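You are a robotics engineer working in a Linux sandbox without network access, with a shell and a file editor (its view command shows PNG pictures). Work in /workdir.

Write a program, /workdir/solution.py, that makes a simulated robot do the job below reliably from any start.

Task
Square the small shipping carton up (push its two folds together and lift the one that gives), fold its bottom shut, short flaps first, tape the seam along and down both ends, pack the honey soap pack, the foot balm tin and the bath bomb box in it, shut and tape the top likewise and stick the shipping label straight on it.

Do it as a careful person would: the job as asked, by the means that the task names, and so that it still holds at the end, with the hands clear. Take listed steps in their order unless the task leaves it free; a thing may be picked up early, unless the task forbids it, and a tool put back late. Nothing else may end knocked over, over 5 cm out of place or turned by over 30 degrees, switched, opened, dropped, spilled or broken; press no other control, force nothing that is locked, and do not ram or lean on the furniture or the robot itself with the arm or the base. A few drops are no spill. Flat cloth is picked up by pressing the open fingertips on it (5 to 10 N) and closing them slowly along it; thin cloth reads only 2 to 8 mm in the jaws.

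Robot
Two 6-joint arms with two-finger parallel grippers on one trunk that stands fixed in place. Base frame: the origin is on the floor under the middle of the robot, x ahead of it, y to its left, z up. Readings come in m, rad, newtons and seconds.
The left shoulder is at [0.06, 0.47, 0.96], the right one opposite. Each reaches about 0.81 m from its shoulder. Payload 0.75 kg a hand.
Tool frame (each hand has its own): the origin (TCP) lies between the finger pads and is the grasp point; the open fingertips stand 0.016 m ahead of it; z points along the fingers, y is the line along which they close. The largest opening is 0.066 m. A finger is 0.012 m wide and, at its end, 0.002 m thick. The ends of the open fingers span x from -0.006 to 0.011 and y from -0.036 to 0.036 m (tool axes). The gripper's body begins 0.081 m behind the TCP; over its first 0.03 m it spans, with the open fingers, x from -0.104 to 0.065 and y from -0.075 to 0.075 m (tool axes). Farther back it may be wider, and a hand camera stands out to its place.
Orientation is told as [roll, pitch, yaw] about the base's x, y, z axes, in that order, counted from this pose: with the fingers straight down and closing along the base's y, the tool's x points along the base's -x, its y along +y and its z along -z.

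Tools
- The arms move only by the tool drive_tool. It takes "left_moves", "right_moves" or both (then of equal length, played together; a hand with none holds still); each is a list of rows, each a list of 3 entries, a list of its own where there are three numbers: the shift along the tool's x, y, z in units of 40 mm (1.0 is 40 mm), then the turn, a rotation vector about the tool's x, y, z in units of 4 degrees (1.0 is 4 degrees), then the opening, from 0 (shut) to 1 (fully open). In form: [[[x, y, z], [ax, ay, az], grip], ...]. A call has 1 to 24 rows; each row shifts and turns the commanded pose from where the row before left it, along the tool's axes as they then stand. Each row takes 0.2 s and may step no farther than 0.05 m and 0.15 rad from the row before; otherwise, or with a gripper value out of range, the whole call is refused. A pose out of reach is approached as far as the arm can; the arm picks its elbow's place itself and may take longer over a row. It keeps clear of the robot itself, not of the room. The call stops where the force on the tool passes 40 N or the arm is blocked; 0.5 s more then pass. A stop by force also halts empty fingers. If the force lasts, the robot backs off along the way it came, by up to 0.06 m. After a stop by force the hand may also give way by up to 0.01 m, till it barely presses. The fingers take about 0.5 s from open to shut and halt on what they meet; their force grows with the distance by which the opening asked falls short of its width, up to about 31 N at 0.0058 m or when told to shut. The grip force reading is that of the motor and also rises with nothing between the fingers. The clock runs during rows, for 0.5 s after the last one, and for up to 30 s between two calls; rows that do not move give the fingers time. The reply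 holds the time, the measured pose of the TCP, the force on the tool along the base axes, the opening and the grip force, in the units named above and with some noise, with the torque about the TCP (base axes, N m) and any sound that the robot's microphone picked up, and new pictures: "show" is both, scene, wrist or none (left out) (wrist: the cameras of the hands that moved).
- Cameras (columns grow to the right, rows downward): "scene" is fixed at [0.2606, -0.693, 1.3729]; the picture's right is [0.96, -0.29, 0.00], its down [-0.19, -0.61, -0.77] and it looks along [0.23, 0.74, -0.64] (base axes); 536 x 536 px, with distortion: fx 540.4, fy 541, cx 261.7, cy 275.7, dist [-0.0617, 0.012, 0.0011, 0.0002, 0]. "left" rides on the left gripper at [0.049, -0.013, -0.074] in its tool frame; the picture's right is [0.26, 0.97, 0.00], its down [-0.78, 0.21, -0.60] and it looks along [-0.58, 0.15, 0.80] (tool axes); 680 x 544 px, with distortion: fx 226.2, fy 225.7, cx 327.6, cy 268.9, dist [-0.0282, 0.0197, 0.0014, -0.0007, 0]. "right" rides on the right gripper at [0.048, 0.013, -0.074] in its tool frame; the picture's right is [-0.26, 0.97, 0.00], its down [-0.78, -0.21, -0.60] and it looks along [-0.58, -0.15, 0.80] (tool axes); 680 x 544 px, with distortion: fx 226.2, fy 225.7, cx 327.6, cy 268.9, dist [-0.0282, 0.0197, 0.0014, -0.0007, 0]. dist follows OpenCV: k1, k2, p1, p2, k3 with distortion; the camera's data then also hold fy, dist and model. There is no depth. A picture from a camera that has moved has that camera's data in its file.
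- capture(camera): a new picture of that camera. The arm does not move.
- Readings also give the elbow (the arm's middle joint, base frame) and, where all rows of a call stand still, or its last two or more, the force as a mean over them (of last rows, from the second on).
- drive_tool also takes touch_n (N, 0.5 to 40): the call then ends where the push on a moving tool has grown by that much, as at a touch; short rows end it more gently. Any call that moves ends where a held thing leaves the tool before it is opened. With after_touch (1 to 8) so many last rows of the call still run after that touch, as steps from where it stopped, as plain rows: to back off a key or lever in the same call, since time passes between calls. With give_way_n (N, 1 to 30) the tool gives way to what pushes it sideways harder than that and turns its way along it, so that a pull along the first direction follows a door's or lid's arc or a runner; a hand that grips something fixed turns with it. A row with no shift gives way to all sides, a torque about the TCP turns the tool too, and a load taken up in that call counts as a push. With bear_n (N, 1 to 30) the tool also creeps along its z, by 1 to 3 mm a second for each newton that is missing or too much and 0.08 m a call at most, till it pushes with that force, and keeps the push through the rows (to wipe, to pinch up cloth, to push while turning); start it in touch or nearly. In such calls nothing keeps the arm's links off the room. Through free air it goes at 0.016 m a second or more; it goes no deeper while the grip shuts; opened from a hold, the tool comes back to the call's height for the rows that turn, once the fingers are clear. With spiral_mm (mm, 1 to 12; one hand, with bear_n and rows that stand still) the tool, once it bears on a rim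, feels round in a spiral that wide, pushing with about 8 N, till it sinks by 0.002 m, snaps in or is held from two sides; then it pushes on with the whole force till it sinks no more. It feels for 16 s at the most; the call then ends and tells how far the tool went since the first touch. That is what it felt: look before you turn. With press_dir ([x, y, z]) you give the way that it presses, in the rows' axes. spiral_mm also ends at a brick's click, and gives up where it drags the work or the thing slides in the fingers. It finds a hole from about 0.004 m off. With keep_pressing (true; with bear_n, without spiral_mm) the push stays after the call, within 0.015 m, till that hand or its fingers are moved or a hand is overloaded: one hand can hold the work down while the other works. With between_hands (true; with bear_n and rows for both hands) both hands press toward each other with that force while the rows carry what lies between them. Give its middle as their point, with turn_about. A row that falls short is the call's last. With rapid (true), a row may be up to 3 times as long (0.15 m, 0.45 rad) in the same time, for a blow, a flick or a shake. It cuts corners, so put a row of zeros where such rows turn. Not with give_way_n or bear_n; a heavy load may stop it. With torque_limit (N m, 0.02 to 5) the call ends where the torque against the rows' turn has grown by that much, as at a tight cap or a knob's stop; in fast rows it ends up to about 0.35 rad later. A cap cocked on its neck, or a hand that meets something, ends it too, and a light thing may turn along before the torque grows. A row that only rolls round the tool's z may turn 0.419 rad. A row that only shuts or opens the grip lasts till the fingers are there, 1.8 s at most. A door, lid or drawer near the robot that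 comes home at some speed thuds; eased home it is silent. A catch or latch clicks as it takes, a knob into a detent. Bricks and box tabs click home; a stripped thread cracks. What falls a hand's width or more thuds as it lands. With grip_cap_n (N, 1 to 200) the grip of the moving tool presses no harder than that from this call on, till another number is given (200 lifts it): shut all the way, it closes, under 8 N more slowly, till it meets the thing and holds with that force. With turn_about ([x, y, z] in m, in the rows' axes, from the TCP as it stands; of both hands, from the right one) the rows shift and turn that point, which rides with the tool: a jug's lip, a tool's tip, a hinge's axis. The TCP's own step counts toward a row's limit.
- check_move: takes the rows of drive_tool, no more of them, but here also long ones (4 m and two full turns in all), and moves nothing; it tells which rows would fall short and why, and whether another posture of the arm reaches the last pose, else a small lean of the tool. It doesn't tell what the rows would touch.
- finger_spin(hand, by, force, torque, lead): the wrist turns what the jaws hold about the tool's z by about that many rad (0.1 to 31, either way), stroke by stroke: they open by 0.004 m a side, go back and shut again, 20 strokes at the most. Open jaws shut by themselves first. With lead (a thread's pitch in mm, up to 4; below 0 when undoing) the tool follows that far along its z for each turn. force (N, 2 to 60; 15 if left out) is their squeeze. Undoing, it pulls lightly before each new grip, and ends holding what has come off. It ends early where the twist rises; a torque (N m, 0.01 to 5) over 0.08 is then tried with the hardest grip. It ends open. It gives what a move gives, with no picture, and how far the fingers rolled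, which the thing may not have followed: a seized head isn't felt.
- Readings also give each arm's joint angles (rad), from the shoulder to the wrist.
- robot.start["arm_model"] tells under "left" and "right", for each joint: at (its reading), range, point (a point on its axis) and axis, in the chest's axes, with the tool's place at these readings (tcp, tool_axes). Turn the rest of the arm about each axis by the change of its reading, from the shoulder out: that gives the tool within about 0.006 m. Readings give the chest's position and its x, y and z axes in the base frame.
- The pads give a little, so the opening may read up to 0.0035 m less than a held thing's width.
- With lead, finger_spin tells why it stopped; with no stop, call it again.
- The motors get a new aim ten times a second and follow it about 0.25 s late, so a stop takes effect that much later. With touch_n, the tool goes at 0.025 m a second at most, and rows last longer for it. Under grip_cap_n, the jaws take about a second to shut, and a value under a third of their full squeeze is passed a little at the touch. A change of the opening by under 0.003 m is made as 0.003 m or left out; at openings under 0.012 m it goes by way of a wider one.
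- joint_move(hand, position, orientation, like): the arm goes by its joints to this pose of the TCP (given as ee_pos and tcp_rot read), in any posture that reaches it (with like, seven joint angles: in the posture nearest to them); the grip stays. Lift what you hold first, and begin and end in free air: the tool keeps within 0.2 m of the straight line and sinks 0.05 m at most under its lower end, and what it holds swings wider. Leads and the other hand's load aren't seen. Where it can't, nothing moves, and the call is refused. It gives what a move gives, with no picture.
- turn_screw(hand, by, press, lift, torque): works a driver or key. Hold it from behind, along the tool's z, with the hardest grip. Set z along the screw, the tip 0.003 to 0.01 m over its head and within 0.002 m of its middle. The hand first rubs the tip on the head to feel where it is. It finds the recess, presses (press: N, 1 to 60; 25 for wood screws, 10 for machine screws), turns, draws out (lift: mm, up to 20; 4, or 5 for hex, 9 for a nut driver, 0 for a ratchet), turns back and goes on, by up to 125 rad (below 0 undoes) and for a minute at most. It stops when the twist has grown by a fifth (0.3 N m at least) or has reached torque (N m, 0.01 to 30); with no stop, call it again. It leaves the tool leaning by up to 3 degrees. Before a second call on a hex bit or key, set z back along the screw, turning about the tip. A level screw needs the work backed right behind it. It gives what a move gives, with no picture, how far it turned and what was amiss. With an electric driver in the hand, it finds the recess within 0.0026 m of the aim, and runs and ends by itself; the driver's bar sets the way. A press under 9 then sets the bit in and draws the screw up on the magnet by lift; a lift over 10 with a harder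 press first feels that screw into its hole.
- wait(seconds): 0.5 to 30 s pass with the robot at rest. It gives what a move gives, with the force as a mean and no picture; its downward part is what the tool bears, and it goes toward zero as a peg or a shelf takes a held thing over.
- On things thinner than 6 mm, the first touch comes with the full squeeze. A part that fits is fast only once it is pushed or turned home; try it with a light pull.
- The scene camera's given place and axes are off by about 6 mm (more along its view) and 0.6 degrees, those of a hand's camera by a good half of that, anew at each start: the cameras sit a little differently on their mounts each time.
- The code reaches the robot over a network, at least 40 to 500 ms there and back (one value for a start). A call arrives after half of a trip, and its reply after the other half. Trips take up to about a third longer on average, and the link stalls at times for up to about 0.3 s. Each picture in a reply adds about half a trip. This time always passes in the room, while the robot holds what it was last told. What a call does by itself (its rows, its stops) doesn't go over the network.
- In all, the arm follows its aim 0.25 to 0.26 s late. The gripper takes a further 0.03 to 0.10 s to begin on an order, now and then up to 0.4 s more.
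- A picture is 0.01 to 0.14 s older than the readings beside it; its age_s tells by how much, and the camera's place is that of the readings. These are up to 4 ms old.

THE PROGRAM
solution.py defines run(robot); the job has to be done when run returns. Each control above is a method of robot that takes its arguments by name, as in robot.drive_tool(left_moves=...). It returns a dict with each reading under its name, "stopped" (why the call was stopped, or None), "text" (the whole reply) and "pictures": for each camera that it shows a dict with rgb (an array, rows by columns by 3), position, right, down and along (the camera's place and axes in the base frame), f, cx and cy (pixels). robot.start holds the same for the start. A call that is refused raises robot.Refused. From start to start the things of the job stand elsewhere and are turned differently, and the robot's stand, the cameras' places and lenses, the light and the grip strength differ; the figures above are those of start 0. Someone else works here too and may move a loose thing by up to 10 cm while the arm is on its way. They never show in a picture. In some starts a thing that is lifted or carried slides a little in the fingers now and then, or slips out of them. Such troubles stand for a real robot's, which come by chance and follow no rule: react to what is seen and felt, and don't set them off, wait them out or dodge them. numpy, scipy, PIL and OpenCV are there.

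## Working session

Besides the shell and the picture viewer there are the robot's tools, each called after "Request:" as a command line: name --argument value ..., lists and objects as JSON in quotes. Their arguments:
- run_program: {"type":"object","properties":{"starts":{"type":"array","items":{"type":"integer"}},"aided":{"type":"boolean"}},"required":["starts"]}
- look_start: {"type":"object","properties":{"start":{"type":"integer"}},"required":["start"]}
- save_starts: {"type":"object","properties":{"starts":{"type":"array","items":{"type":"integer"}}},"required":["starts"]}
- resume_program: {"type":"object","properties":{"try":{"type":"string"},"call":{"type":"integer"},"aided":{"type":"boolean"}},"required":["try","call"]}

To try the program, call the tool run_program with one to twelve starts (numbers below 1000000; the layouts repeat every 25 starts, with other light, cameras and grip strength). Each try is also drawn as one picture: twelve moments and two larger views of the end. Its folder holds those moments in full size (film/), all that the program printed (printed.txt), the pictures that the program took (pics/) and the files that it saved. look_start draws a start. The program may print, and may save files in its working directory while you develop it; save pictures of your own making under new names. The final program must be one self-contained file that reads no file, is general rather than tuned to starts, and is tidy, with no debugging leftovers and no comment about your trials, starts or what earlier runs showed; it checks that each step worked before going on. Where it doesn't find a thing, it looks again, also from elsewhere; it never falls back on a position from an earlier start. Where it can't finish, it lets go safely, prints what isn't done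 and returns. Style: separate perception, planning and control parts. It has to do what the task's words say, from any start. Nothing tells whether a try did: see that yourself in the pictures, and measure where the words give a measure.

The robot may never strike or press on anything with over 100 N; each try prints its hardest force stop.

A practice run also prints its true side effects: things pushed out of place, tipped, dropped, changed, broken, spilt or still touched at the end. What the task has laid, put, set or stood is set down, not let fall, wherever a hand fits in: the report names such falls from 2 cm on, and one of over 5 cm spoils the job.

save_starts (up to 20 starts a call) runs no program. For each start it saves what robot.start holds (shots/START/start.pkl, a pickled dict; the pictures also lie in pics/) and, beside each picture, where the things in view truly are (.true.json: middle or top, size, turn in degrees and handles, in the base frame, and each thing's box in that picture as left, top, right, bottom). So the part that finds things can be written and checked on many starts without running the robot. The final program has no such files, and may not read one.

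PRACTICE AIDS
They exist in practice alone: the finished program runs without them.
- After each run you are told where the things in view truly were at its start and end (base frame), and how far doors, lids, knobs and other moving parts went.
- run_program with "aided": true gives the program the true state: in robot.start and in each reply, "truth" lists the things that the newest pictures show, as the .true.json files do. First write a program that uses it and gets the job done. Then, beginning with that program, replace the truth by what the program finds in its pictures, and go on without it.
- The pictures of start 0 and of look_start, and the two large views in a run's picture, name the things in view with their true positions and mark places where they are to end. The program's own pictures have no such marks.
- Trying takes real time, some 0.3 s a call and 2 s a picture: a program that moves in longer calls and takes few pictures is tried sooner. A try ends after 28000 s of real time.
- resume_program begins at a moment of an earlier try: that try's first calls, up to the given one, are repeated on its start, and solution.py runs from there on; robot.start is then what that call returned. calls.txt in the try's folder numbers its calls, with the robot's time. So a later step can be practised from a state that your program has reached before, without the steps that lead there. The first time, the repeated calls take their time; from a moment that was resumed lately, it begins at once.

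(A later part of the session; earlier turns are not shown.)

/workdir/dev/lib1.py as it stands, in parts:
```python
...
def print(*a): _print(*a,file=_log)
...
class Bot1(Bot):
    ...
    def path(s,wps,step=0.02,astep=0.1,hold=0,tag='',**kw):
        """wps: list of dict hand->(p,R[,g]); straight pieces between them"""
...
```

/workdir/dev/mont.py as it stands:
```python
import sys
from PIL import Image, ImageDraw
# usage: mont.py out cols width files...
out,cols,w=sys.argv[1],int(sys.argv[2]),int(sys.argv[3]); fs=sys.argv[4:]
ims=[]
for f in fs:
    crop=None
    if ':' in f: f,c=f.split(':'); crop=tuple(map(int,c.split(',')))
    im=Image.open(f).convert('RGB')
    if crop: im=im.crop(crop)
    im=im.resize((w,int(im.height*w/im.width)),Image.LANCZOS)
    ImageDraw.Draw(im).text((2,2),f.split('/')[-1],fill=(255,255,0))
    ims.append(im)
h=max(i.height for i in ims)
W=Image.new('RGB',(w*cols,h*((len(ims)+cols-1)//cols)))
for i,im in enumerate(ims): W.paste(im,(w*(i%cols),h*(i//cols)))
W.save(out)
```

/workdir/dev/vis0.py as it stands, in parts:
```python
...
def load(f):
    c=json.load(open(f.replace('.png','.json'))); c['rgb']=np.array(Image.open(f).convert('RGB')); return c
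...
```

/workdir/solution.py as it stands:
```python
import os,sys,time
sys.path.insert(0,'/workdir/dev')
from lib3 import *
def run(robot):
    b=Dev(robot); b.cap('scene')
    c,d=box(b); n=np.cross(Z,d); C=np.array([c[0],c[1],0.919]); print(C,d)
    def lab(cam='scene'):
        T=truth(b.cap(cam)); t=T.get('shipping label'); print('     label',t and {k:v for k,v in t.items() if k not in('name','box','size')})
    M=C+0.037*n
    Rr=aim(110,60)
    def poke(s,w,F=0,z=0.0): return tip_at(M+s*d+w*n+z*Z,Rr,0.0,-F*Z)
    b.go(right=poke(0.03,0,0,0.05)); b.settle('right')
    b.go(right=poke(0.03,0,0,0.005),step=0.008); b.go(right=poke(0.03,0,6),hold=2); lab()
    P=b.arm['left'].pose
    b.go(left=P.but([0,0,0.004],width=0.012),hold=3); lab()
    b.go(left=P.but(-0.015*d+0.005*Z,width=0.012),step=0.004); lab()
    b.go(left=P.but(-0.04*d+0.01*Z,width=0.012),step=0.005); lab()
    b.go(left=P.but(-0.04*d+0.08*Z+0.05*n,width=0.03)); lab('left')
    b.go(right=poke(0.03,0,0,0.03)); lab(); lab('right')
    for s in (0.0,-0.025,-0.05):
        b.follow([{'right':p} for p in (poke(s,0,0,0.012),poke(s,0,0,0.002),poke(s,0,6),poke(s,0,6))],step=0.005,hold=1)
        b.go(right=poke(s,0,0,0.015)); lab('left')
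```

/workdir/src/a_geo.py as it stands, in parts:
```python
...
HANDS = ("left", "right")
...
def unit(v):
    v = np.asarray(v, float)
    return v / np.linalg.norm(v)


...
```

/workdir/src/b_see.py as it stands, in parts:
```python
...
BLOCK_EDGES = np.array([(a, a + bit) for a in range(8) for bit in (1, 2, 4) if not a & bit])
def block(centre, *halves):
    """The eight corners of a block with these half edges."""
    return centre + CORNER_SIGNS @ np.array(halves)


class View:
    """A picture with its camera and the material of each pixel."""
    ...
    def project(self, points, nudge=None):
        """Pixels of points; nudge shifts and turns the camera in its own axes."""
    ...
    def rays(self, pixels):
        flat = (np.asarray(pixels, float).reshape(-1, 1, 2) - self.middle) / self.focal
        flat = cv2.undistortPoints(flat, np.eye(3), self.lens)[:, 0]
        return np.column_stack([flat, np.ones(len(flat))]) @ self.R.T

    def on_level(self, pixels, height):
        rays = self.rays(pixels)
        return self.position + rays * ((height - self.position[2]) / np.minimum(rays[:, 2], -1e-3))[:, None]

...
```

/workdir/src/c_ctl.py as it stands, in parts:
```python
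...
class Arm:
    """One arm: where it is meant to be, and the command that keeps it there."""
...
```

```bash
cd /workdir && for r in 051 052 054; do echo "=== $r"; cat runs/${r}_start2/solution.py | grep -v '^import\|^sys.path\|^from'; done; cat /tmp/v3.py /tmp/v4.py
```

```text
=== 051
def run(robot):
    b=Dev(robot); T=truth(b.cap('right')); g=T['blue tape gun']; b.cap('scene')
    c,d=box(b); n=np.cross(Z,d); t=-d; C=np.array([c[0],c[1],0.919])
    A=b.arm['right']; L=b.arm['left']
    u=heading(g['yaw']); v=np.cross(Z,u)
    o=np.array(g['centre'])+0.1415*u-0.0505*v
    p=o-0.195*u+0.033*v; p[2]=0.762
    P=Pose(p,axes(-Z,u),0.046)
    b.swing('right',P.back(0.12))
    b.go(right=P.back(0.04)); b.go(right=P,step=0.01); b.go(right=P.but(width=0),hold=4)
    A.load=(2.0,np.array([0.05,0,0.0]))
    b.go(right=P.but(0.08*Z,width=0),step=0.01); gs(b)
    A.load=(4.5,np.array([0.05,0,0.04]))
    b.go(right=P.but(0.26*Z,width=0),step=0.012,hold=1); gs(b); b.cap('scene'); b.cap('right')
    b.swing('right',gunB(np.array([0.55,-0.3,0.92]),heading(130),0)); gs(b); b.cap('scene'); b.cap('right')
    b.go(right=gunB(C-0.17*t+0.02*Z,t,0),hold=1); gl(b,C,t); gs(b); b.cap('scene'); b.cap('right'); b.cap('left')
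=== 052
def run(robot):
    b=Dev(robot); b.cap('scene')
    c,d=box(b); n=np.cross(Z,d); t=-d; C=np.array([c[0],c[1],0.919])
    A=b.arm['right']; L=b.arm['left']; A.load=(4.5,np.array([0.065,0,0.05]))
    off=np.array([0,0.0,-0.001])
    def G(s,z,l,F=(0,0)): return gunB(C+(s+0.005*F[0])*t+z*Z+off,t,l,beta=55).but(push=F[0]*t+F[1]*Z)
    b.go(right=G(-0.145,-0.045,-15),hold=1); r=gl(b,C,t)
    b.tag='in'
    for F in (3,5,6):
        b.go(right=G(-0.126,-0.045,-15,(F,0)),hold=1,step=0.005); gl(b,C,t)
    b.tag='up'
    for z in (-0.03,-0.02,-0.01):
        b.go(right=G(-0.126,z,-15,(6,0)),step=0.005); gl(b,C,t)
    b.tag='over'
    for s,z,l,F in ((-0.126,0.0,-15,(4,0)),(-0.126,0.016,-12,(1,0)),(-0.11,0.018,-12,(1,0)),(-0.105,0.012,-8,(1,-8)),(-0.085,0.012,-5,(1,-8)),(-0.07,0.012,0,(1,-8)),(-0.055,0.012,0,(1,-8))):
        b.go(right=G(s,z,l,F),step=0.005); gl(b,C,t)
    b.tag='left'
    b.swing('left',Pose(L.now.p+0.04*Z+0.01*n,axes(-Z-0.25*t,t)))
    f=forkpose(C+0.077*n-0.04*t-0.002*Z,-n,90,e=48,r=0.032,w=0.045,xs=t)
    b.go(left=f.but(0.06*n+0.07*Z),hold=1)
    b.tag='top'
    for s,l in ((-0.04,0),(-0.01,6),(0.02,10),(0.05,10),(0.08,10),(0.095,10),(0.107,10)):
        b.go(right=G(s,0.012,l,(0,-7)),step=0.005); gl(b,C,t)
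    b.cap('scene')
    b.tag='fork'
    b.go(left=f.but(0.01*n+0.02*Z),hold=1); b.go(left=f.but(push=-12*Z-1*n),hold=1)
    b.tag='edge'
    for s,z,l,F in ((0.107,0.016,35,(0,0)),(0.118,0.016,50,(0,0)),(0.131,0.005,58,(0,0)),(0.128,-0.006,58,(-2,0)),(0.126,-0.008,58,(-3,0)),(0.126,-0.008,58,(-4,0)),(0.126,-0.008,58,(-5,0))):
        b.go(right=G(s,z,l,F),step=0.005,hold=1); gl(b,C,t)
    b.tag='down'
    for z in (-0.016,-0.024,-0.032,-0.04,-0.048,-0.056,-0.064,-0.072):
        b.go(right=G(0.126,z,58,(-5,0)),step=0.005); gl(b,C,t)
    b.cap('scene')
    b.tag='cut'
    for s,z,l in ((0.135,-0.07,58),(0.14,-0.07,45),(0.15,-0.06,35),(0.16,-0.05,25),(0.18,-0.03,25),(0.2,0.0,25),(0.2,0.05,15)):
        b.go(right=G(s,z,l),step=0.01); gl(b,C,t)
    b.go(left=f.but(0.06*n+0.07*Z)); b.cap('scene')
=== 054
def run(robot):
    b=Dev(robot); b.cap('scene')
    for h in HANDS: b.arm[h].set_offset(OFF2[h])
    c,d=box(b); n=np.cross(Z,d); t=-d; C=np.array([c[0],c[1],0.919])
    A=b.arm['right']; L=b.arm['left']; A.load=(4.5,np.array([0.065,0,0.05]))
    def G(s,z,l,F=(0,0)): return gunT(C+(s+0.004*F[0])*t+z*Z,t,l).but(push=F[0]*t+F[1]*Z)
    b.tag='edge'
    for s,z,l,F in ((0.107,0.02,35,(0,0)),(0.135,0.02,55,(0,0)),(0.135,-0.008,55,(0,0)),(0.1255,-0.008,55,(-2,0)),(0.1255,-0.008,55,(-3,0)),(0.1255,-0.008,55,(-4,0)),(0.1255,-0.008,55,(-5,0))):
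        b.go(right=G(s,z,l,F),step=0.005,hold=1); gl(b,C,t)
    b.tag='down'
    for z in (-0.016,-0.024,-0.032,-0.04,-0.048,-0.056,-0.064,-0.072,-0.08):
        b.go(right=G(0.1255,z,55,(-5,0)),step=0.005); gl(b,C,t)
    b.cap('scene')
    b.tag='cut'
    for s,z,l in ((0.1255,-0.08,48),(0.1255,-0.08,42),(0.128,-0.08,37),(0.131,-0.08,32)):
        b.go(right=G(s,z,l,(-3,0)),step=0.005,hold=1); gl(b,C,t)
    b.tag='away'
    for s,z,l in ((0.145,-0.08,35),(0.16,-0.06,35),(0.18,-0.03,25),(0.2,0.0,25),(0.2,0.05,15),(0.15,0.08,5)):
        b.go(right=G(s,z,l),step=0.01); gl(b,C,t)
    b.tag='ret'
    b.go(left=L.pose.but(0.06*n+0.09*Z,push=(0,0,0)))
    b.go(right=G(-0.1,0.08,0),step=0.04)
    b.swing('right',gunT(np.array([0.55,-0.3,0.95]),heading(130),0))
    u=heading(5); v=np.cross(Z,u); p=np.array([0.479,-0.553,0.762])+(0.1415-0.1975)*u+(0.033-0.0505)*v
    P=Pose(p,axes(-Z,u),0.0)
    b.swing('right',P.but(0.24*Z),like=np.array([-16,5,95,0,80,159])*DEG); gs(b)
    b.go(right=P.but(0.13*Z-0.0*u)); gs(b); A.load=(2.0,np.array([0.05,0,0.0]))
    for z in (0.09,0.06,0.03,0.004): b.go(right=P.but(z*Z),step=0.008); gs(b)
    A.load=None; b.go(right=P.but(0.004*Z,width=0.05),hold=3); b.go(right=P.but(0.15*Z,width=0.05)); gs(b)
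    b.cap('scene')
    b.swing('left',Pose([0.4,0.25,1.0],aim(-20,70))); b.cap('left'); b.cap('right')
import sys,pickle; sys.path.insert(0,'/workdir/dev')
from lib3 import *
from b_see import *
from builtins import print
from PIL import Image
import time
TH=0.0035
def carton(c,d,h,theta,fl=np.zeros(8),gap=0.0035,FL=0.076):
    n=np.cross(d,h); e=np.cos(theta*DEG)*d+np.sin(theta*DEG)*n
    B=[]
    for k,(al,ot,L,H) in enumerate(((d,-e*0.075,0.11,0.0505),(-d,e*0.075,0.11,0.0505),(e,d*0.11,0.075,0.047),(-e,-d*0.11,0.075,0.047))):
        out=np.cross(h,al); m=c+ot+out*TH/2
        B.append(block(m,al*L,h*H,out*TH/2))
        for j,s in enumerate((-1,1)):
            a=fl[k+4*j]*DEG; f=np.cos(a)*s*h-np.sin(a)*out
            B.append(block(m+s*h*H+f*FL/2,al*(L-gap),f*FL/2,np.cross(al,f)*TH/2))
    return np.array(B)
def world(T):
    c=np.array(T['C']['centre']); d=heading(T['C']['yaw']); h=np.cross(Z,d); c[2]=0.7435
    e=np.cos(2*DEG)*d+np.sin(2*DEG)*Z
    out=[(carton(c+0.075*e,d,h,2.0),('card',))]
    for n,k in (('honey soap pack',('yellow',)),('bath bomb box',('purple',)),('shipping label',('white',))):
        t=T[n]; a=heading(t['yaw']); s=np.array(t['size'])/2
        if n=='shipping label': s[2]=0.0001
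        out.append((block(np.array(t['centre']),a*s[0],np.cross(Z,a)*s[1],Z*s[2])[None],k))
    return out
def pnp(v,W):
    M=[]
    for B,k in W:
        m=(v.mask('grey')&(v.light>-0.1)) if k==('white',) else v.mask(*k)&~v.dark
        M.append(cv2.GaussianBlur(m.astype(np.float32),(0,0),0.8))
    hid=v.dark.astype(np.float32); tot=np.zeros(6)
    for reach in (25,20,12,8,5,3,3):
        O=[]
        for (B,k),m in zip(W,M):
            o=Outline(v,B); o.match(v,m,hid*(k!=('white',)),reach); O.append((o.points(B),o.pixels,o.normal))
        P,U,N=[np.concatenate(x) for x in zip(*O)]
        f=lambda x:((v.project(P,x)-U)*N).sum(1)
        r=f(np.zeros(6)); J=np.array([(f(np.eye(6)[i]*1e-4)-r)/1e-4 for i in range(6)]).T
        x=np.zeros(6); pr=np.array([100,100,100,15,15,15.])
        for it in range(5):
            w=1/(1+((r+J@x)/(0.25*reach))**2); H=J.T@(J*w[:,None])+np.diag(pr**2)
            x=-np.linalg.solve(H,J.T@(w*r)+pr**2*tot)
        v.nudge(x); tot+=x
    return tot,H,r+J@x,U
if __name__=='__main__':
  res={}
  for s in (2,4,20):
    T0,out=pickle.load(open(f'/workdir/runs/053_start{s}/cal.pkl','rb'))
    T=truth({'truth':T0}); W=world(T); ims=[]; hue={}
    if s==2: print(T['shipping label'])
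    for o in out:
        v=View(o[2]); p0,R0=v.position.copy(),v.R.copy()
        x,H,r,U=pnp(v,W); sd=np.sqrt(np.diag(np.linalg.inv(H)))
        res.setdefault((s,o[0]),[]).append((o[1],p0,R0,v.position,v.R,H,r))
        if s==2: print(o[0],(x[:3]*1e3).round(1),(x[3:]/DEG).round(2),len(r),np.median(np.abs(r)).round(2),(sd[:3]*1e3).round(1))
        im=v.rgb.copy()
        for B,k in W:
            for u in Outline(v,B).pixels: im[int(round(u[1])),int(round(u[0]))]=(255,0,0)
        if o[0]!='scene': ims.append(im)
    if s==2: ims=ims[::11]; Image.fromarray(np.vstack([np.hstack(ims[i:i+2]) for i in (0,2)])).save('/tmp/a.png')
  pickle.dump(res,open('/tmp/pnp.pkl','wb'))
import sys,pickle; sys.path.insert(0,'/workdir/dev')
from lib3 import *
from builtins import print
np.set_printoptions(precision=2,suppress=True,linewidth=200)
res=pickle.load(open('/tmp/pnp.pkl','rb'))
def grav(h,q):
    points,lines,p,R=chain(h,q); masses=(points[2],points[3],p-0.11*R[:,2]-0.01*R[:,0])
    return sum(joint_torques(points,lines,-w*Z,at)*(np.arange(6)<n) for w,at,n in zip(LINK_WEIGHTS,masses,(2,3,6)))
for (s,h),D in res.items():
    if h=='scene': continue
    # mount
    M=[]
    for q,p0,R0,*_ in D:
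        p,R=forward(h,q); M.append(np.r_[R.T@(p0-p)*1e3,turn_vector(R.T@R0)/DEG])
    M=np.array(M)
    print(s,h,'mount',M.mean(0),'sd',M.std(0))
    def pred(x,d,mode):
        q,p0,R0,pt,Rt,H,r=d; g=grav(h,q)
        dq=x[:6].copy()
        if 'c' in mode: dq=dq+x[12:18]*g
        if 'b' in mode: dq=dq+x[18:24]*np.tanh(g/0.05)
        if 's' in mode: dq=dq+x[24:30]*np.sin(q)+x[30:36]*np.cos(q)
        p,R=forward(h,q); p1,R1=forward(h,q+dq*DEG)
        pc=p1+R1@(R.T@(p0-p)+x[6:9]*1e-3); Rc=R1@turn(x[9:12]*DEG)@R.T@R0
        return np.r_[Rt.T@(pc-pt),turn_vector(Rt.T@Rc)],p1-p,turn_vector(R1@R.T)
    for mode in ('','c','cb','cs'):
        sig=np.r_[[3]*6,[3]*3,[0.4]*3,[1]*6,[1]*6,[1]*12]
        f=lambda x:np.concatenate([np.linalg.cholesky(d[5]).T@pred(x,d,mode)[0] for d in D]+[x/sig*2])
        o=least_squares(f,np.zeros(36)); x=o.x
        E=np.array([pred(x,d,mode)[0] for d in D]); px=np.sqrt(np.mean([e@d[5]@e/len(d[6]) for e,d in zip(E,D)]))
        print('  ',mode.ljust(2),'px %.2f'%px,'res mm',(E[:,:3]*1e3).std(0),'deg',(E[:,3:]/DEG).std(0),'off',x[:6],'mnt',x[6:12],'c' in mode and x[12:18],'b' in mode and x[18:24])
        if mode=='c':
            P=np.array([pred(x,d,mode)[1] for d in D])*1e3; print('       tcp err mean',P.mean(0),'sd',P.std(0))
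        if mode=='cs': print('        ',x[24:30],x[30:36])
```

```bash
cd /workdir && cp /tmp/v3.py /tmp/v4.py dev/ && cat > dev/layouts.py <<'E'
import json,glob,pickle,numpy as np
def layout(s):
    T={}
    for f in sorted(glob.glob(f'/workdir/shots/{s}/pics/*.true.json')):
        d=json.load(open(f)); d=d if isinstance(d,list) else d.get('things',d)
        for t in d: T[t['name'].replace('small shipping carton','C')]=t
    return T
if __name__=='__main__':
  for s in range(25):
    T=layout(s); o=f'{s:2d}'
    for k in ('C','honey soap pack','foot balm tin','bath bomb box','label feeder','blue tape gun','leaflet'):
        t=T.get(k); o+=' | '+(f"{t['centre'][0]:.2f} {t['centre'][1]:+.2f} {t['yaw']:+4.0f}" if t else ' '*15)
    st=pickle.load(open(f'/workdir/shots/{s}/start.pkl','rb')); p=st['pictures']['scene']
    print(o,'|',np.round(p['position'],2), [k for k in T if not k.startswith('C') and k not in ('honey soap pack','foot balm tin','bath bomb box','label feeder','blue tape gun','leaflet','shipping label')])
E
python3 dev/layouts.py; python3 dev/mont.py /tmp/a.png 5 330 $(for i in $(seq 0 24); do echo shots/$i/pics/000_scene.png; done)
```

```text
 0 | 0.49 -0.07  -96 | 0.42 +0.13 -180 | 0.59 +0.11  -70 | 0.51 +0.26  +99 | 0.65 +0.24  -98 |                 |                 | [ 0.26 -0.69  1.37] []
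 1 |                 | 0.48 +0.14 -164 | 0.45 +0.01  +46 | 0.36 +0.07 +100 | 0.61 +0.07  -90 |                 |                 | [ 0.13 -0.76  1.43] []
 2 | 0.45 -0.14  -90 | 0.46 +0.18  +15 | 0.43 +0.09  -16 | 0.33 +0.10 +121 | 0.61 +0.12  -90 |                 |                 | [ 0.31 -0.19  1.76] []
 3 | 0.49 -0.17  -86 | 0.43 +0.17 +175 | 0.31 +0.03  +12 | 0.42 +0.02 +128 |                 | 0.51 -0.56   -4 | 0.80 -0.29  -85 | [ 0.28 -0.27  1.77] []
 4 | 0.44 -0.17  -83 | 0.43 +0.20  +27 | 0.61 -0.06 +176 | 0.45 +0.02 -149 | 0.59 +0.10 -102 | 0.55 -0.60   +5 |                 | [0.25 0.04 1.83] []
 5 | 0.42 -0.25 -110 | 0.48 -0.08   -1 | 0.42 +0.12  -98 | 0.36 -0.03  +17 | 0.60 +0.04 -107 |                 | 0.76 -0.43  -97 | [0.09 0.15 2.07] []
 6 | 0.39 -0.25  -65 | 0.41 +0.12  -91 | 0.58 -0.13 -105 | 0.40 -0.06 -100 |                 | 0.49 -0.59   -2 | 0.81 -0.38  -83 | [ 0.21 -0.05  1.81] []
 7 | 0.39 -0.24  -84 | 0.35 -0.01  -73 | 0.44 +0.14  -98 | 0.45 +0.04  +22 | 0.59 +0.09  -87 | 0.50 -0.56  -12 |                 | [-0.01 -0.18  2.01] []
 8 | 0.44 -0.22  -99 | 0.46 +0.15 +117 | 0.53 -0.02  -78 | 0.34 +0.00  -60 | 0.61 +0.12  -87 | 0.61 -0.62   +4 |                 | [ 0.15 -0.17  1.74] []
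 9 | 0.51 -0.16 -112 | 0.46 +0.25 +117 | 0.48 +0.04  -75 | 0.56 +0.24 +146 |                 |                 |                 | [0.16 0.77 1.69] ['short divider', 'bamboo wall panel']
10 | 0.35 -0.21  -77 | 0.28 +0.10  +72 | 0.55 -0.17 +134 | 0.39 +0.11  +51 | 0.52 +0.05  -93 | 0.42 -0.63   +7 |                 | [ 0.17 -0.15  1.75] []
11 | 0.31 -0.14  -69 | 0.30 +0.19  +66 | 0.41 +0.07  +78 | 0.40 +0.17 +129 | 0.56 +0.13  -87 |                 | 0.66 -0.22  -91 | [-0.13 -0.17  2.02] []
12 |                 | 0.39 +0.11   +3 | 0.34 +0.03  +69 | 0.37 +0.18  -86 | 0.61 +0.12  -90 |                 |                 | [ 0.33 -0.32  1.74] []
13 |                 | 0.40 +0.27  -20 | 0.38 +0.04 +147 | 0.48 +0.06  +40 | 0.56 +0.21  -93 |                 | 0.69 -0.20  -90 | [ 0.14 -0.23  1.76] []
14 | 0.34 -0.18  -91 | 0.34 +0.20  +47 | 0.53 -0.03  -90 | 0.36 +0.01 -120 | 0.58 +0.11  -72 | 0.49 -0.54   +5 |                 | [ 0.06 -0.1   1.74] []
15 | 0.51 -0.15  -95 | 0.47 +0.20 +155 | 0.49 +0.04  +83 | 0.32 +0.09  +85 | 0.61 +0.12  -90 |                 |                 | [ 0.29 -0.03  1.74] []
16 | 0.38 -0.18  -75 | 0.38 +0.15  +56 | 0.40 +0.01  +31 | 0.57 -0.17   -1 | 0.58 +0.18 -126 | 0.50 -0.48  +20 |                 | [0.27 0.19 1.73] []
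17 | 0.38 -0.08 -105 | 0.41 +0.22  -53 | 0.56 +0.06   +4 | 0.28 +0.13  -89 | 0.55 +0.17  -91 |                 | 0.74 -0.07  -89 | [0.   0.11 2.02] []
18 | 0.45 -0.27  -23 | 0.42 +0.13 +119 | 0.37 -0.07 -134 | 0.38 +0.04  +95 | 0.60 -0.03 -101 |                 |                 | [ 0.28 -0.05  1.76] []
19 | 0.42 -0.15 -103 | 0.43 +0.23 -160 | 0.28 +0.18 -169 | 0.35 +0.08  +51 | 0.56 +0.06 -104 |                 | 0.78 -0.22  -96 | [0.28 0.16 1.72] []
20 | 0.48 -0.14  -91 | 0.51 +0.23  -38 | 0.50 +0.09  +97 | 0.41 +0.11  -94 |                 |                 |                 | [0.24 0.38 1.89] ['short divider', 'bamboo wall panel']
21 | 0.48 -0.09  -72 | 0.49 +0.23  +92 | 0.58 +0.12  -29 | 0.45 +0.12  -85 | 0.64 +0.25  -80 |                 |                 | [ 0.3  -0.24  1.71] []
22 | 0.36 -0.25  -73 | 0.30 +0.17 -173 | 0.42 +0.17 +135 | 0.33 +0.01  -98 | 0.55 +0.00  -93 |                 | 0.67 -0.29  -89 | [ 0.   -0.09  2.09] []
23 |                 | 0.32 +0.06  +82 | 0.44 +0.11 +151 | 0.41 -0.08  +15 |                 | 0.43 -0.57   +8 |                 | [0.08 0.08 1.93] ['green brush cup', 'short divider', 'bamboo wall panel', 'long slotted block']
24 | 0.49 -0.10  -90 | 0.47 +0.21 +178 | 0.47 +0.29  -18 | 0.58 +0.07  +89 |                 |                 |                 | [0.25 0.4  1.91] ['short divider']
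```

View /tmp/a.png

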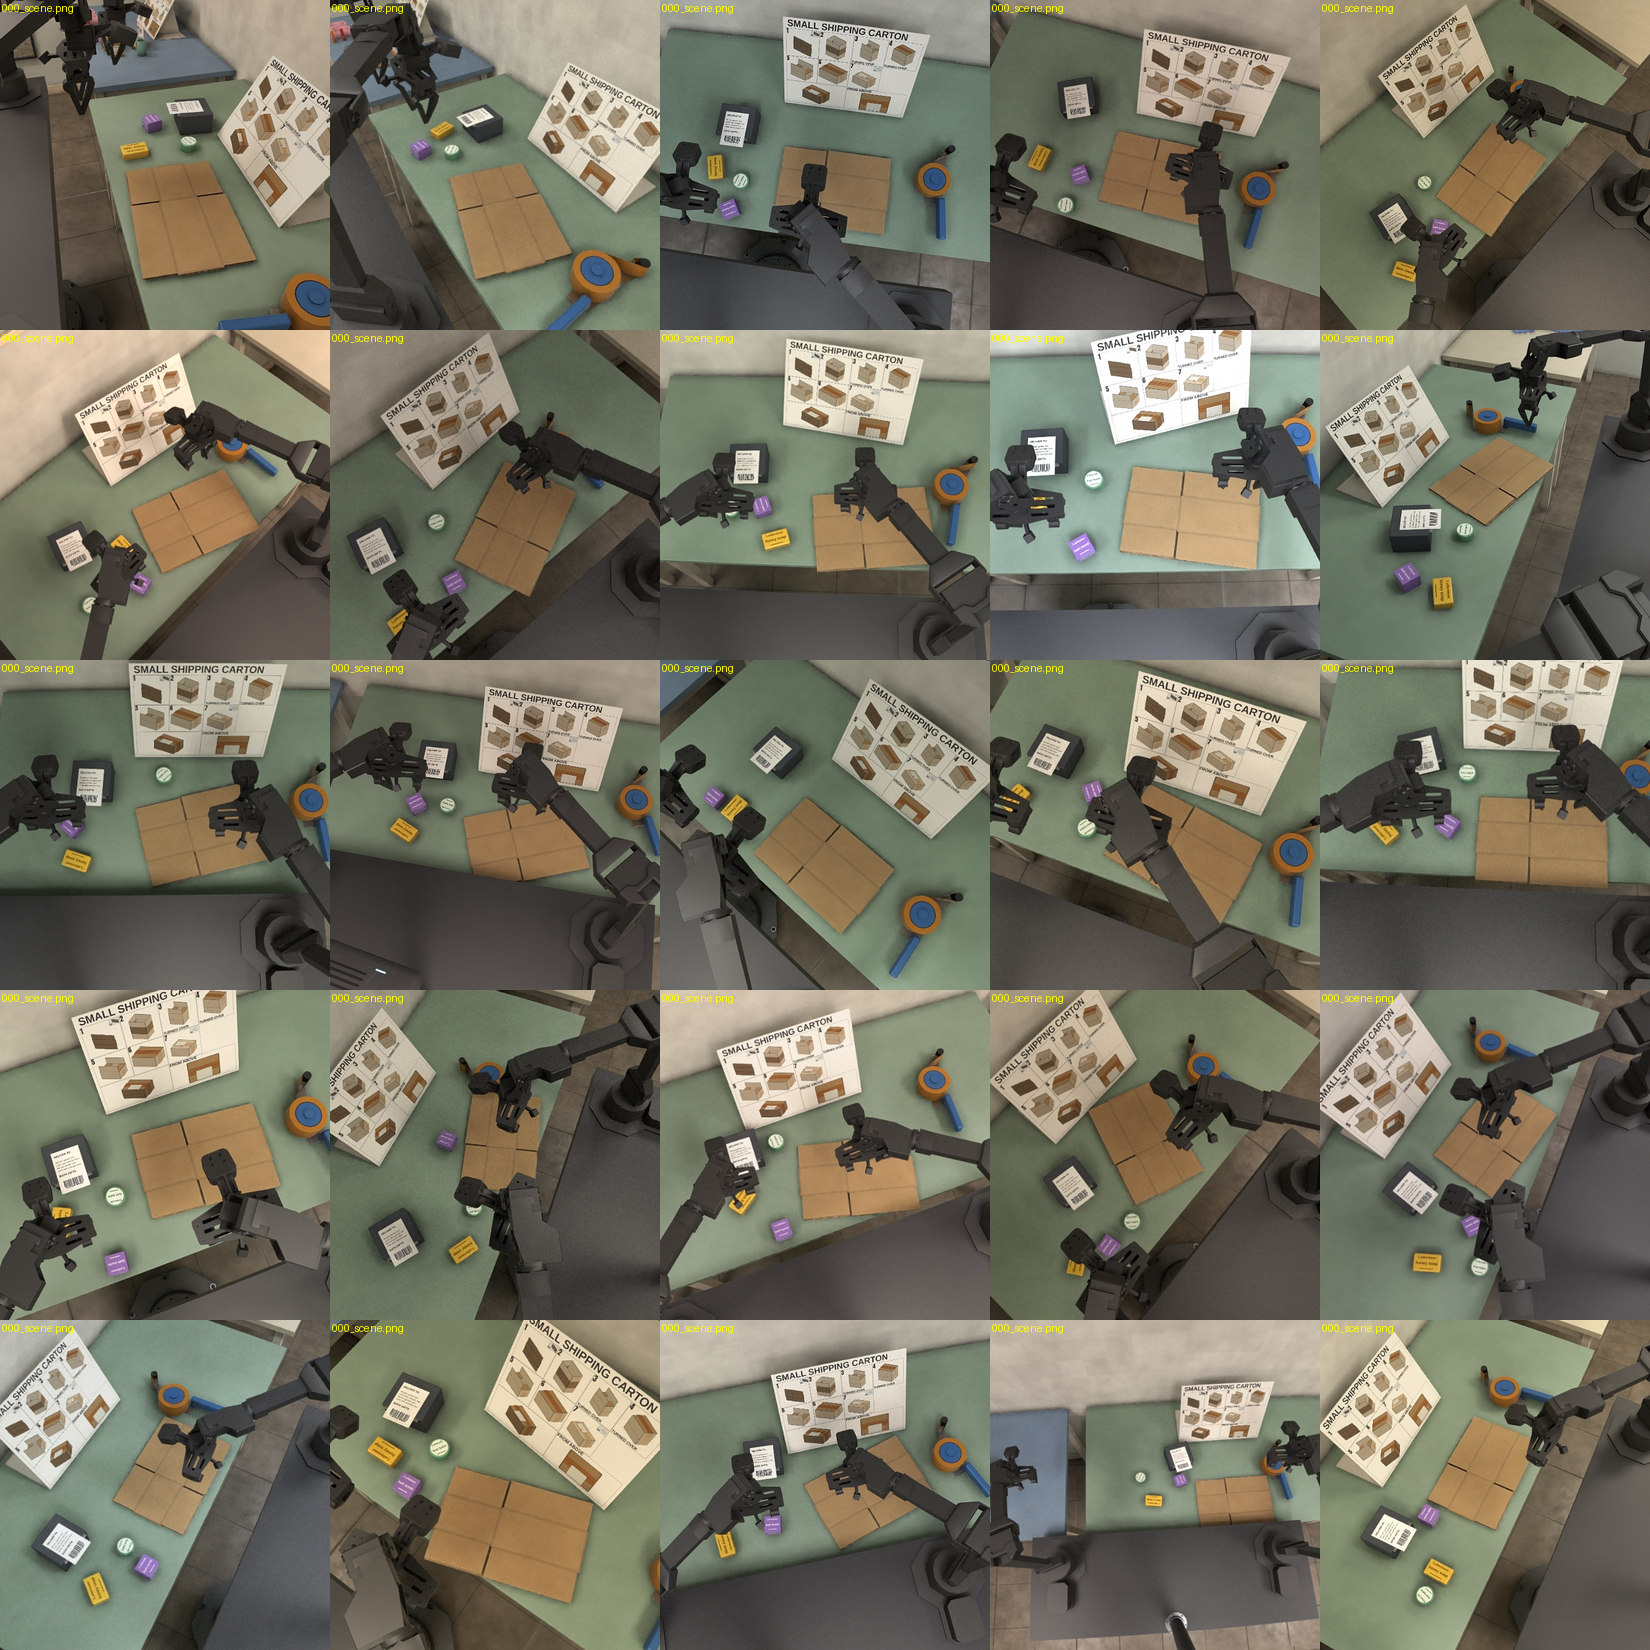

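```bash
cd /workdir
cat > /tmp/h1.py <<'E'
import sys,pickle; sys.path.insert(0,'/workdir/dev')
from lib3 import *
from b_see import *
from builtins import print
from PIL import Image
from layouts import layout
def bx(x,y,z): return block(np.array([sum(x),sum(y),sum(z)])/2e3,X*(x[1]-x[0])/2e3,Y*(y[1]-y[0])/2e3,Z*(z[1]-z[0])/2e3)
H=[bx((-22,22),(-75,75),(-90,-65)),bx((48,65),(-10,20),(-85,-62)),bx((-108,-60),(-21,21),(-125,-80)),bx((-35,35),(-35,35),(-220,-90))]
def draw(im,v,B,col,k):
    for a,b in BLOCK_EDGES:
        P=B[a]+np.linspace(0,1,8)[:,None]*(B[b]-B[a])
        if ((P-v.position)@v.R[:,2]).min()<0.03: continue
        cv2.polylines(im,[np.round((v.project(P)+0.5)*k*16).astype(np.int32)],False,col,1,cv2.LINE_AA,4)
ims=[]
for s in (23,0,9,12):
    st=pickle.load(open(f'/workdir/shots/{s}/start.pkl','rb')); v=View(st['pictures']['scene']); k=1.5
    im=cv2.resize((255*(v.rgb/255)**0.6).astype(np.uint8),None,fx=k,fy=k,interpolation=cv2.INTER_CUBIC)
    draw(im,v,bx((-150,170),(-560,560),(820,880)),(255,0,0),k)
    for h in HANDS:
        a=Arm(h,st); p=a.now
        for B in H: draw(im,v,p.p+B@p.R.T,(0,255,255),k)
    ims.append(im)
    print(layout(s).get('leaflet'))
print(layout(3)['leaflet'])
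Image.fromarray(np.vstack([np.hstack(ims[:2]),np.hstack(ims[2:])])).save('/tmp/a.png')
E
cd /tmp && python3 h1.py
```

```text
None
None
None
None
{'name': 'leaflet', 'centre': [0.803, -0.29, 0.873], 'size': [0.42, 0.193, 0.265], 'yaw': -85.0, 'tilt': 0, 'foot_top_z': [0.74, 1.005], 'box': [238, 47, 491, 223]}
```

View /tmp/a.png

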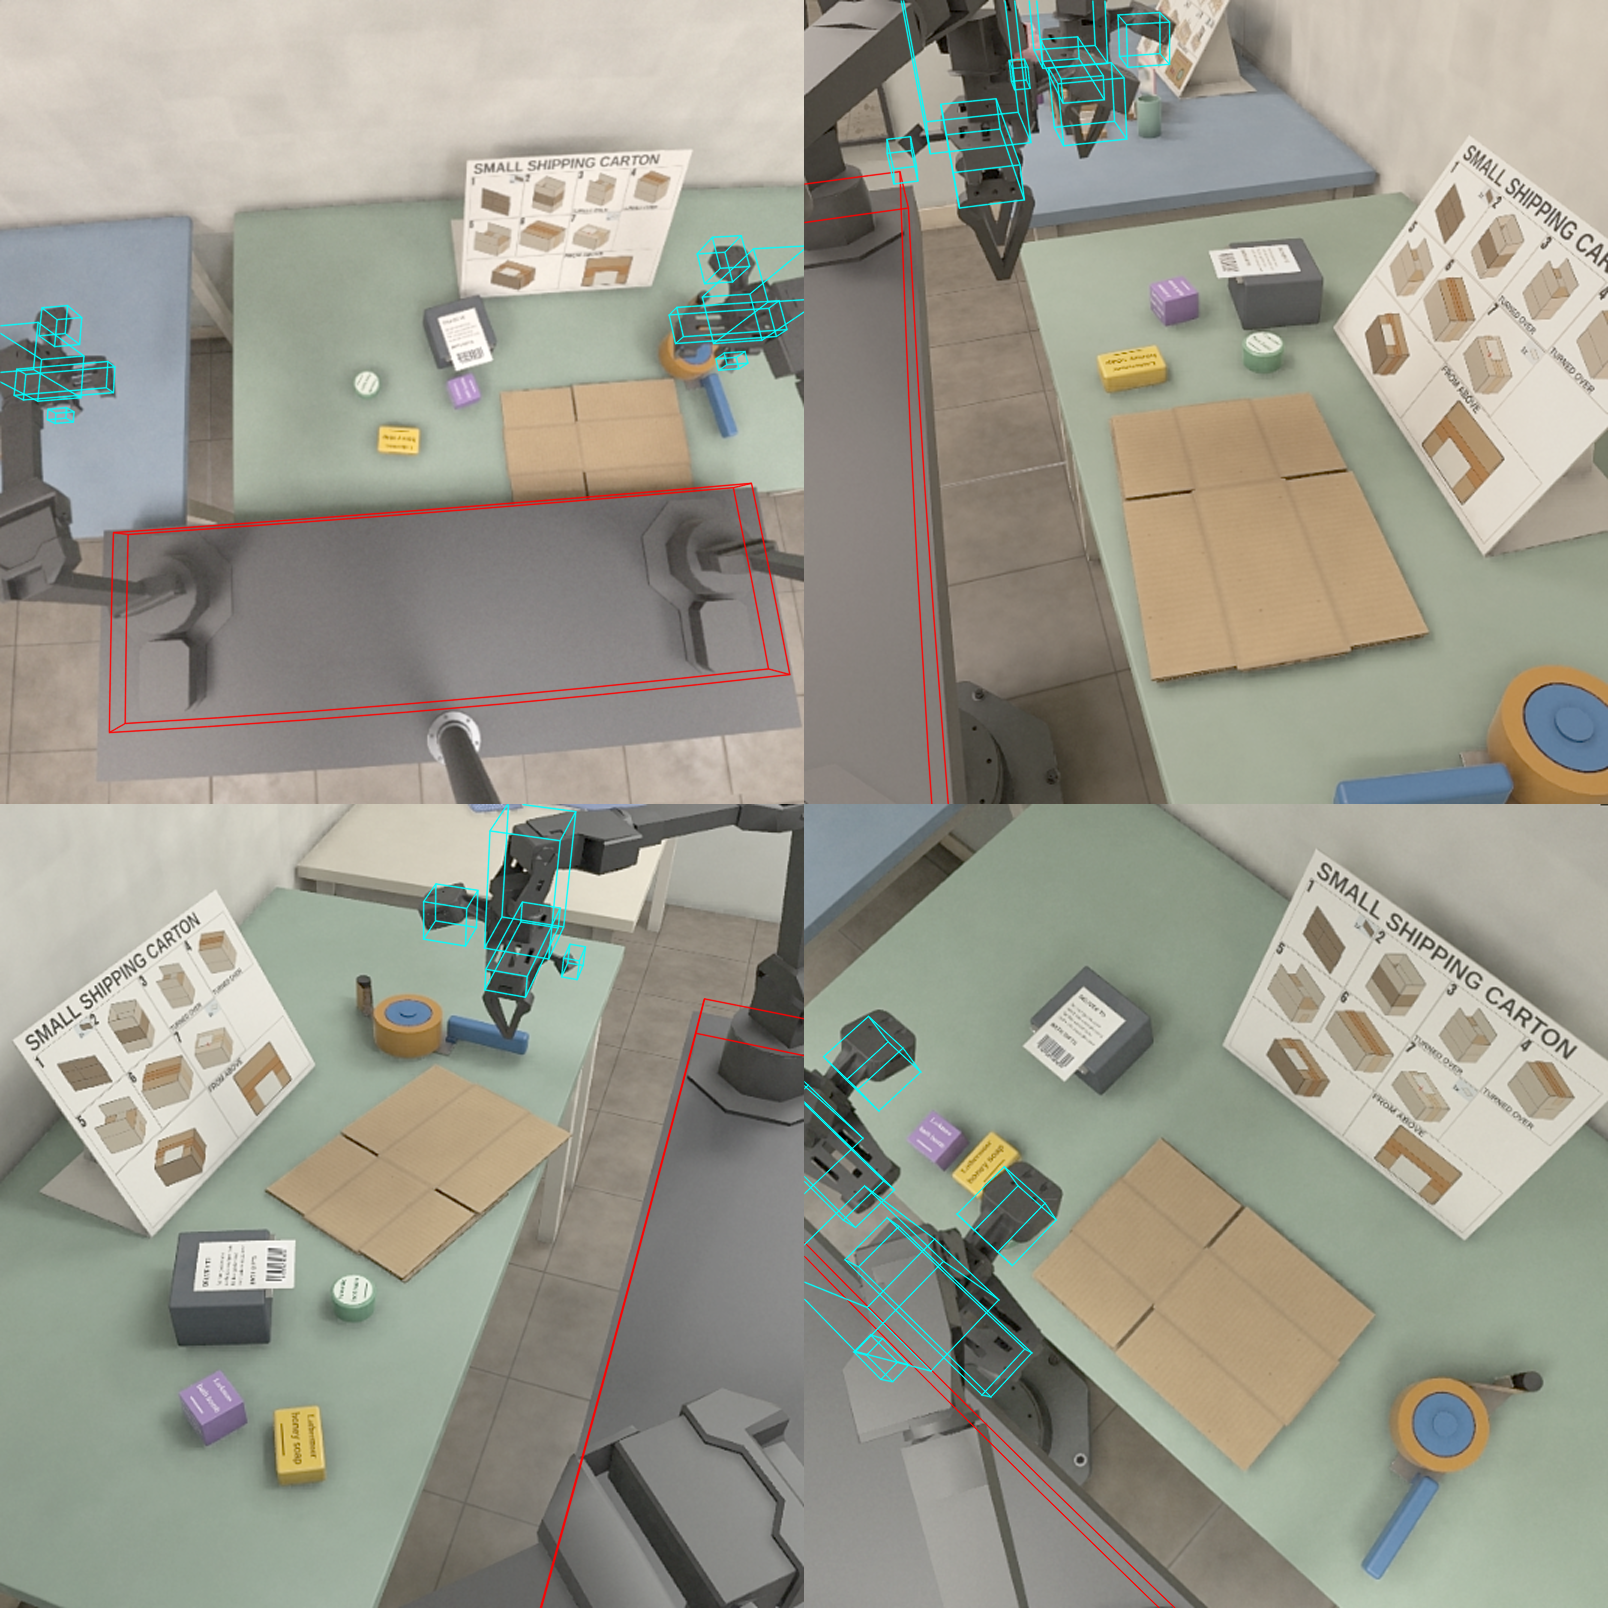

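```bash
cat > /tmp/h2.py <<'E'
import sys,pickle; sys.path.insert(0,'/workdir/dev')
from lib3 import *
from b_see import *
from builtins import print
from PIL import Image
V={s:View(pickle.load(open(f'/workdir/shots/{s}/start.pkl','rb'))['pictures']['scene']) for s in (23,9,0,11,7,22)}
def tri(obs):
    A=np.zeros((3,3)); b=np.zeros(3)
    for s,u in obs:
        r=unit(V[s].rays([u])[0]); M=np.eye(3)-np.outer(r,r); A+=M; b+=M@V[s].position
    return np.linalg.solve(A,b)
print('right front corner',tri([(23,(757/1.5,485/1.5)),(9,(693/1.5,(1011-804)/1.5))]))
print('left front corner',tri([(23,(104/1.5,531/1.5)),(0,((903-804)/1.5,172/1.5))]))
for z in (0.833,0.88): print(z,V[23].on_level([(104/1.5,531/1.5),(757/1.5,485/1.5),(97/1.5,780/1.5)],z).round(3))
ims=[]
for s in (11,7,22,0):
    v=V[s]; im=cv2.resize((255*(v.rgb/255)**0.6).astype(np.uint8),None,fx=1.2,fy=1.2)
    for z,col in ((0.833,(0,255,255)),(0.88,(255,0,0))):
        P=np.array([[0.18,y,z] for y in np.linspace(-0.55,0.55,40)])
        for u in v.project(P): cv2.circle(im,tuple(np.round(u*1.2).astype(int).tolist()),1,col,-1)
    ims.append(im)
Image.fromarray(np.vstack([np.hstack(ims[:2]),np.hstack(ims[2:])])).save('/tmp/a.png')
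E
cd /tmp && python3 h2.py
```

```text
right front corner [ 0.1744 -0.6065  0.8246]
left front corner [0.1735 0.5801 0.8685]
0.833 [[ 0.176  0.597  0.833]
 [ 0.168 -0.601  0.833]
 [-0.235  0.599  0.833]]
0.88 [[ 0.172  0.574  0.88 ]
 [ 0.164 -0.571  0.88 ]
 [-0.222  0.577  0.88 ]]
```

View /tmp/a.png

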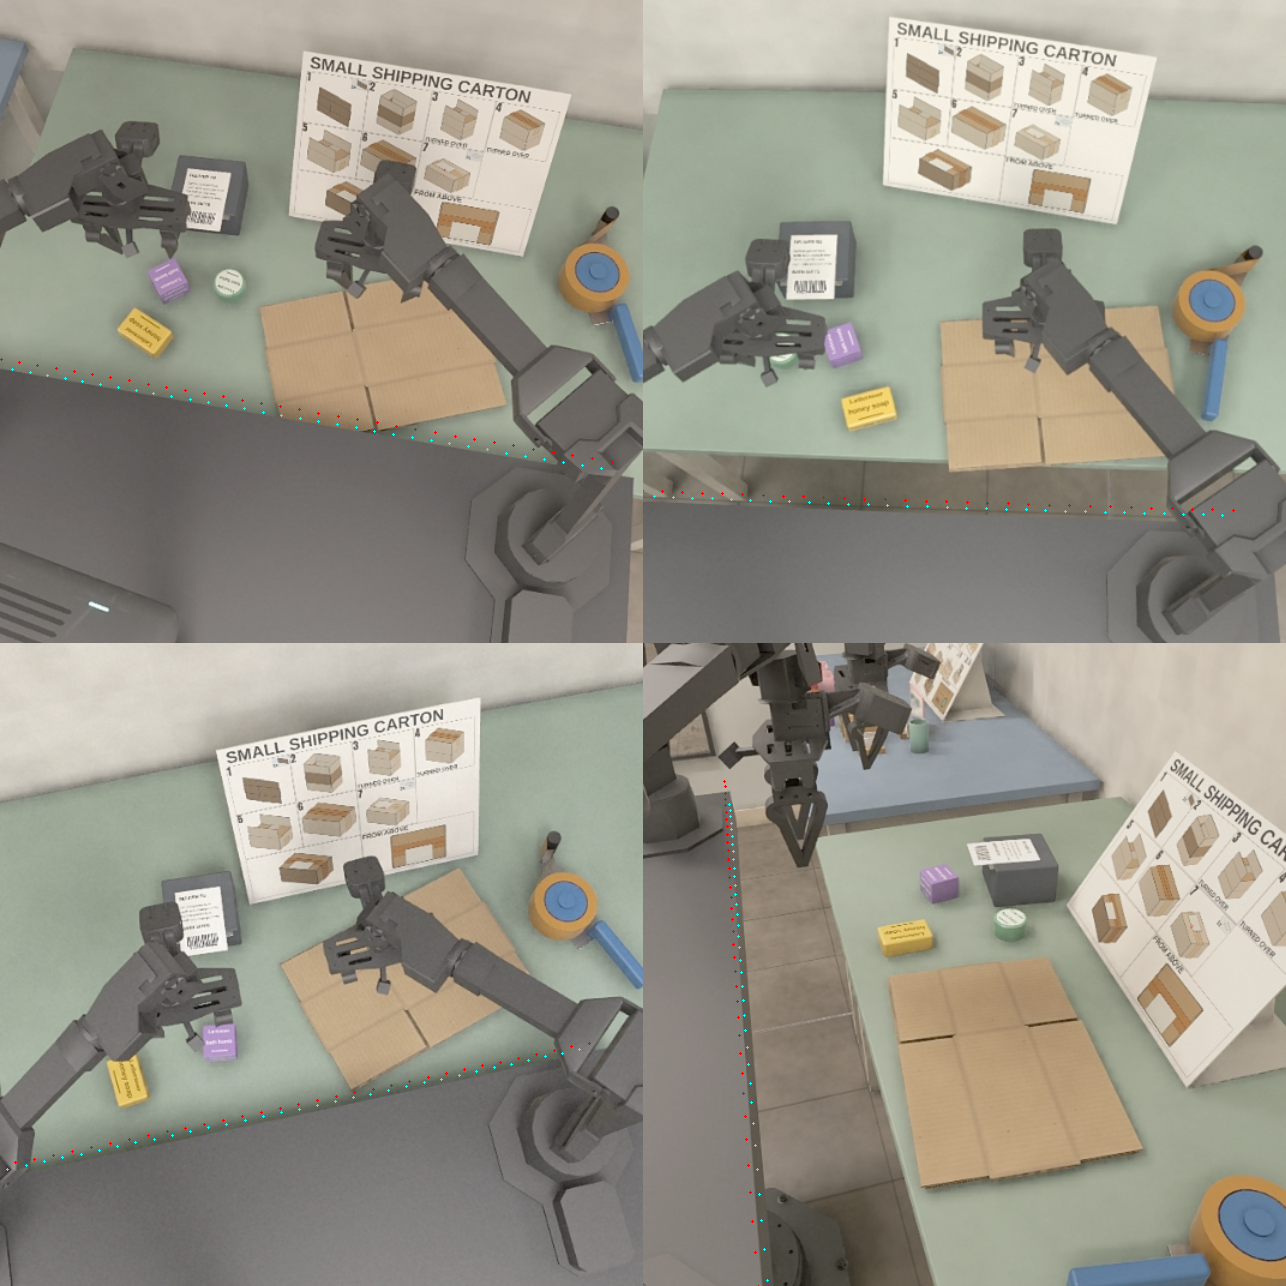

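```bash
cd /workdir
grep -v '^import\|^sys.path\|^from' runs/053_start2/solution.py; cat > /tmp/h3.py <<'E'
import sys,pickle; sys.path.insert(0,'/workdir/dev')
from lib3 import *
from b_see import *
from builtins import print
from PIL import Image
from layouts import layout
np.set_printoptions(precision=2,suppress=True)
ims=[]
for s in (2,4,20):
    T0,out=pickle.load(open(f'/workdir/runs/053_start{s}/cal.pkl','rb'))
    n=0
    for o in out:
        t=[t for t in o[3] if t['name']=='foot balm tin']
        if t and n<3:
            l,u,r,d=t[0]['box']; v=View(o[2])
            if r-l<42 or l<15 or u<15 or r>660: continue
            n+=1
            crop=lambda a:cv2.resize(a[u-12:d+12,l-12:r+12],(260,260),interpolation=cv2.INTER_NEAREST)
            h=np.clip(np.dstack([v.hue[...,0]*250+128,v.hue[...,1]*250+128,v.light*120+128]),0,255).astype(np.uint8)
            ims.append(np.vstack([crop(v.rgb),crop(h)]))
            H=v.hue[u:d,l:r].reshape(-1,2); L=v.light[u:d,l:r].ravel(); g=H[:,0]<-0.1
            print(s,g.mean(),np.percentile(H[g],[10,50,90],axis=0).T.ravel(),np.percentile(L[g],[10,50,90]))
Image.fromarray(np.hstack(ims[:7])).save('/tmp/a.png')
E
cd /tmp && python3 h3.py
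```

```text
CAM={'left':(np.array([0.049,-0.013,-0.074]),np.array([-0.58,0.15,0.8]),np.array([-0.78,0.21,-0.6])),'right':(np.array([0.048,0.013,-0.074]),np.array([-0.58,-0.15,0.8]),np.array([-0.78,-0.21,-0.6]))}
def run(robot):
    b=Dev(robot); b.quiet=True
    T=truth(robot.start); c=np.array(T['C']['centre'])+0.075*heading(T['C']['yaw'])
    rng=np.random.default_rng(1); out=[]
    park={'left':Pose([0.3,0.5,1.1],aim(0,80)),'right':Pose([0.3,-0.5,1.1],aim(0,80))}
    for h in HANDS: b.swing(h,park[h])
    out.append(('scene',None,robot.capture(camera='scene')['pictures']['scene']))
    for h in HANDS:
        S=[]
        while len(S)<22:
            p=rng.uniform([0.25,-0.4,0.93],[0.55,0.25,1.15]); w=azimuth_of(p-SHOULDER[h])
            R=aim(w+rng.uniform(-80,80),rng.uniform(10,100),rng.uniform(-180,180))
            qs=postures(h,p,R)
            if not qs or np.linalg.norm(p-0.2*R[:,2]-SHOULDER[h])>0.59 or (p-0.2*R[:,2])[0]<0.22: continue
            o=p+R@CAM[h][0]; d=c-o; dist=np.linalg.norm(d); d=R.T@d/dist
            if d@CAM[h][1]<0.85 or d@CAM[h][2]>-0.25 or dist>0.45: continue
            q=qs[rng.integers(len(qs))]
            if abs(q[4])<0.2: continue
            S.append((q,Pose(p,R)))
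        q=b.arm[h].aim
        while S:
            i=int(np.argmin([np.abs(s[0]-q).sum() for s in S])); q,P=S.pop(i)
            try: b.swing(h,P,like=q)
            except robot.Refused as e: print('refused',e); continue
            if b.reading['stopped']: print(b.reading['stopped'])
            r=robot.capture(camera=h)
            out.append((h,b.arm[h].q.copy(),r['pictures'][h],r['truth'],b.reading[h+'_ee_pos']))
        b.swing(h,park[h])
    pickle.dump((robot.start['truth'],out),open('cal.pkl','wb'))Traceback (most recent call last):
  File "/tmp/h3.py", line 13, in <module>
    t=[t for t in o[3] if t['name']=='foot balm tin']
                  ~^^^
IndexError: tuple index out of range
```

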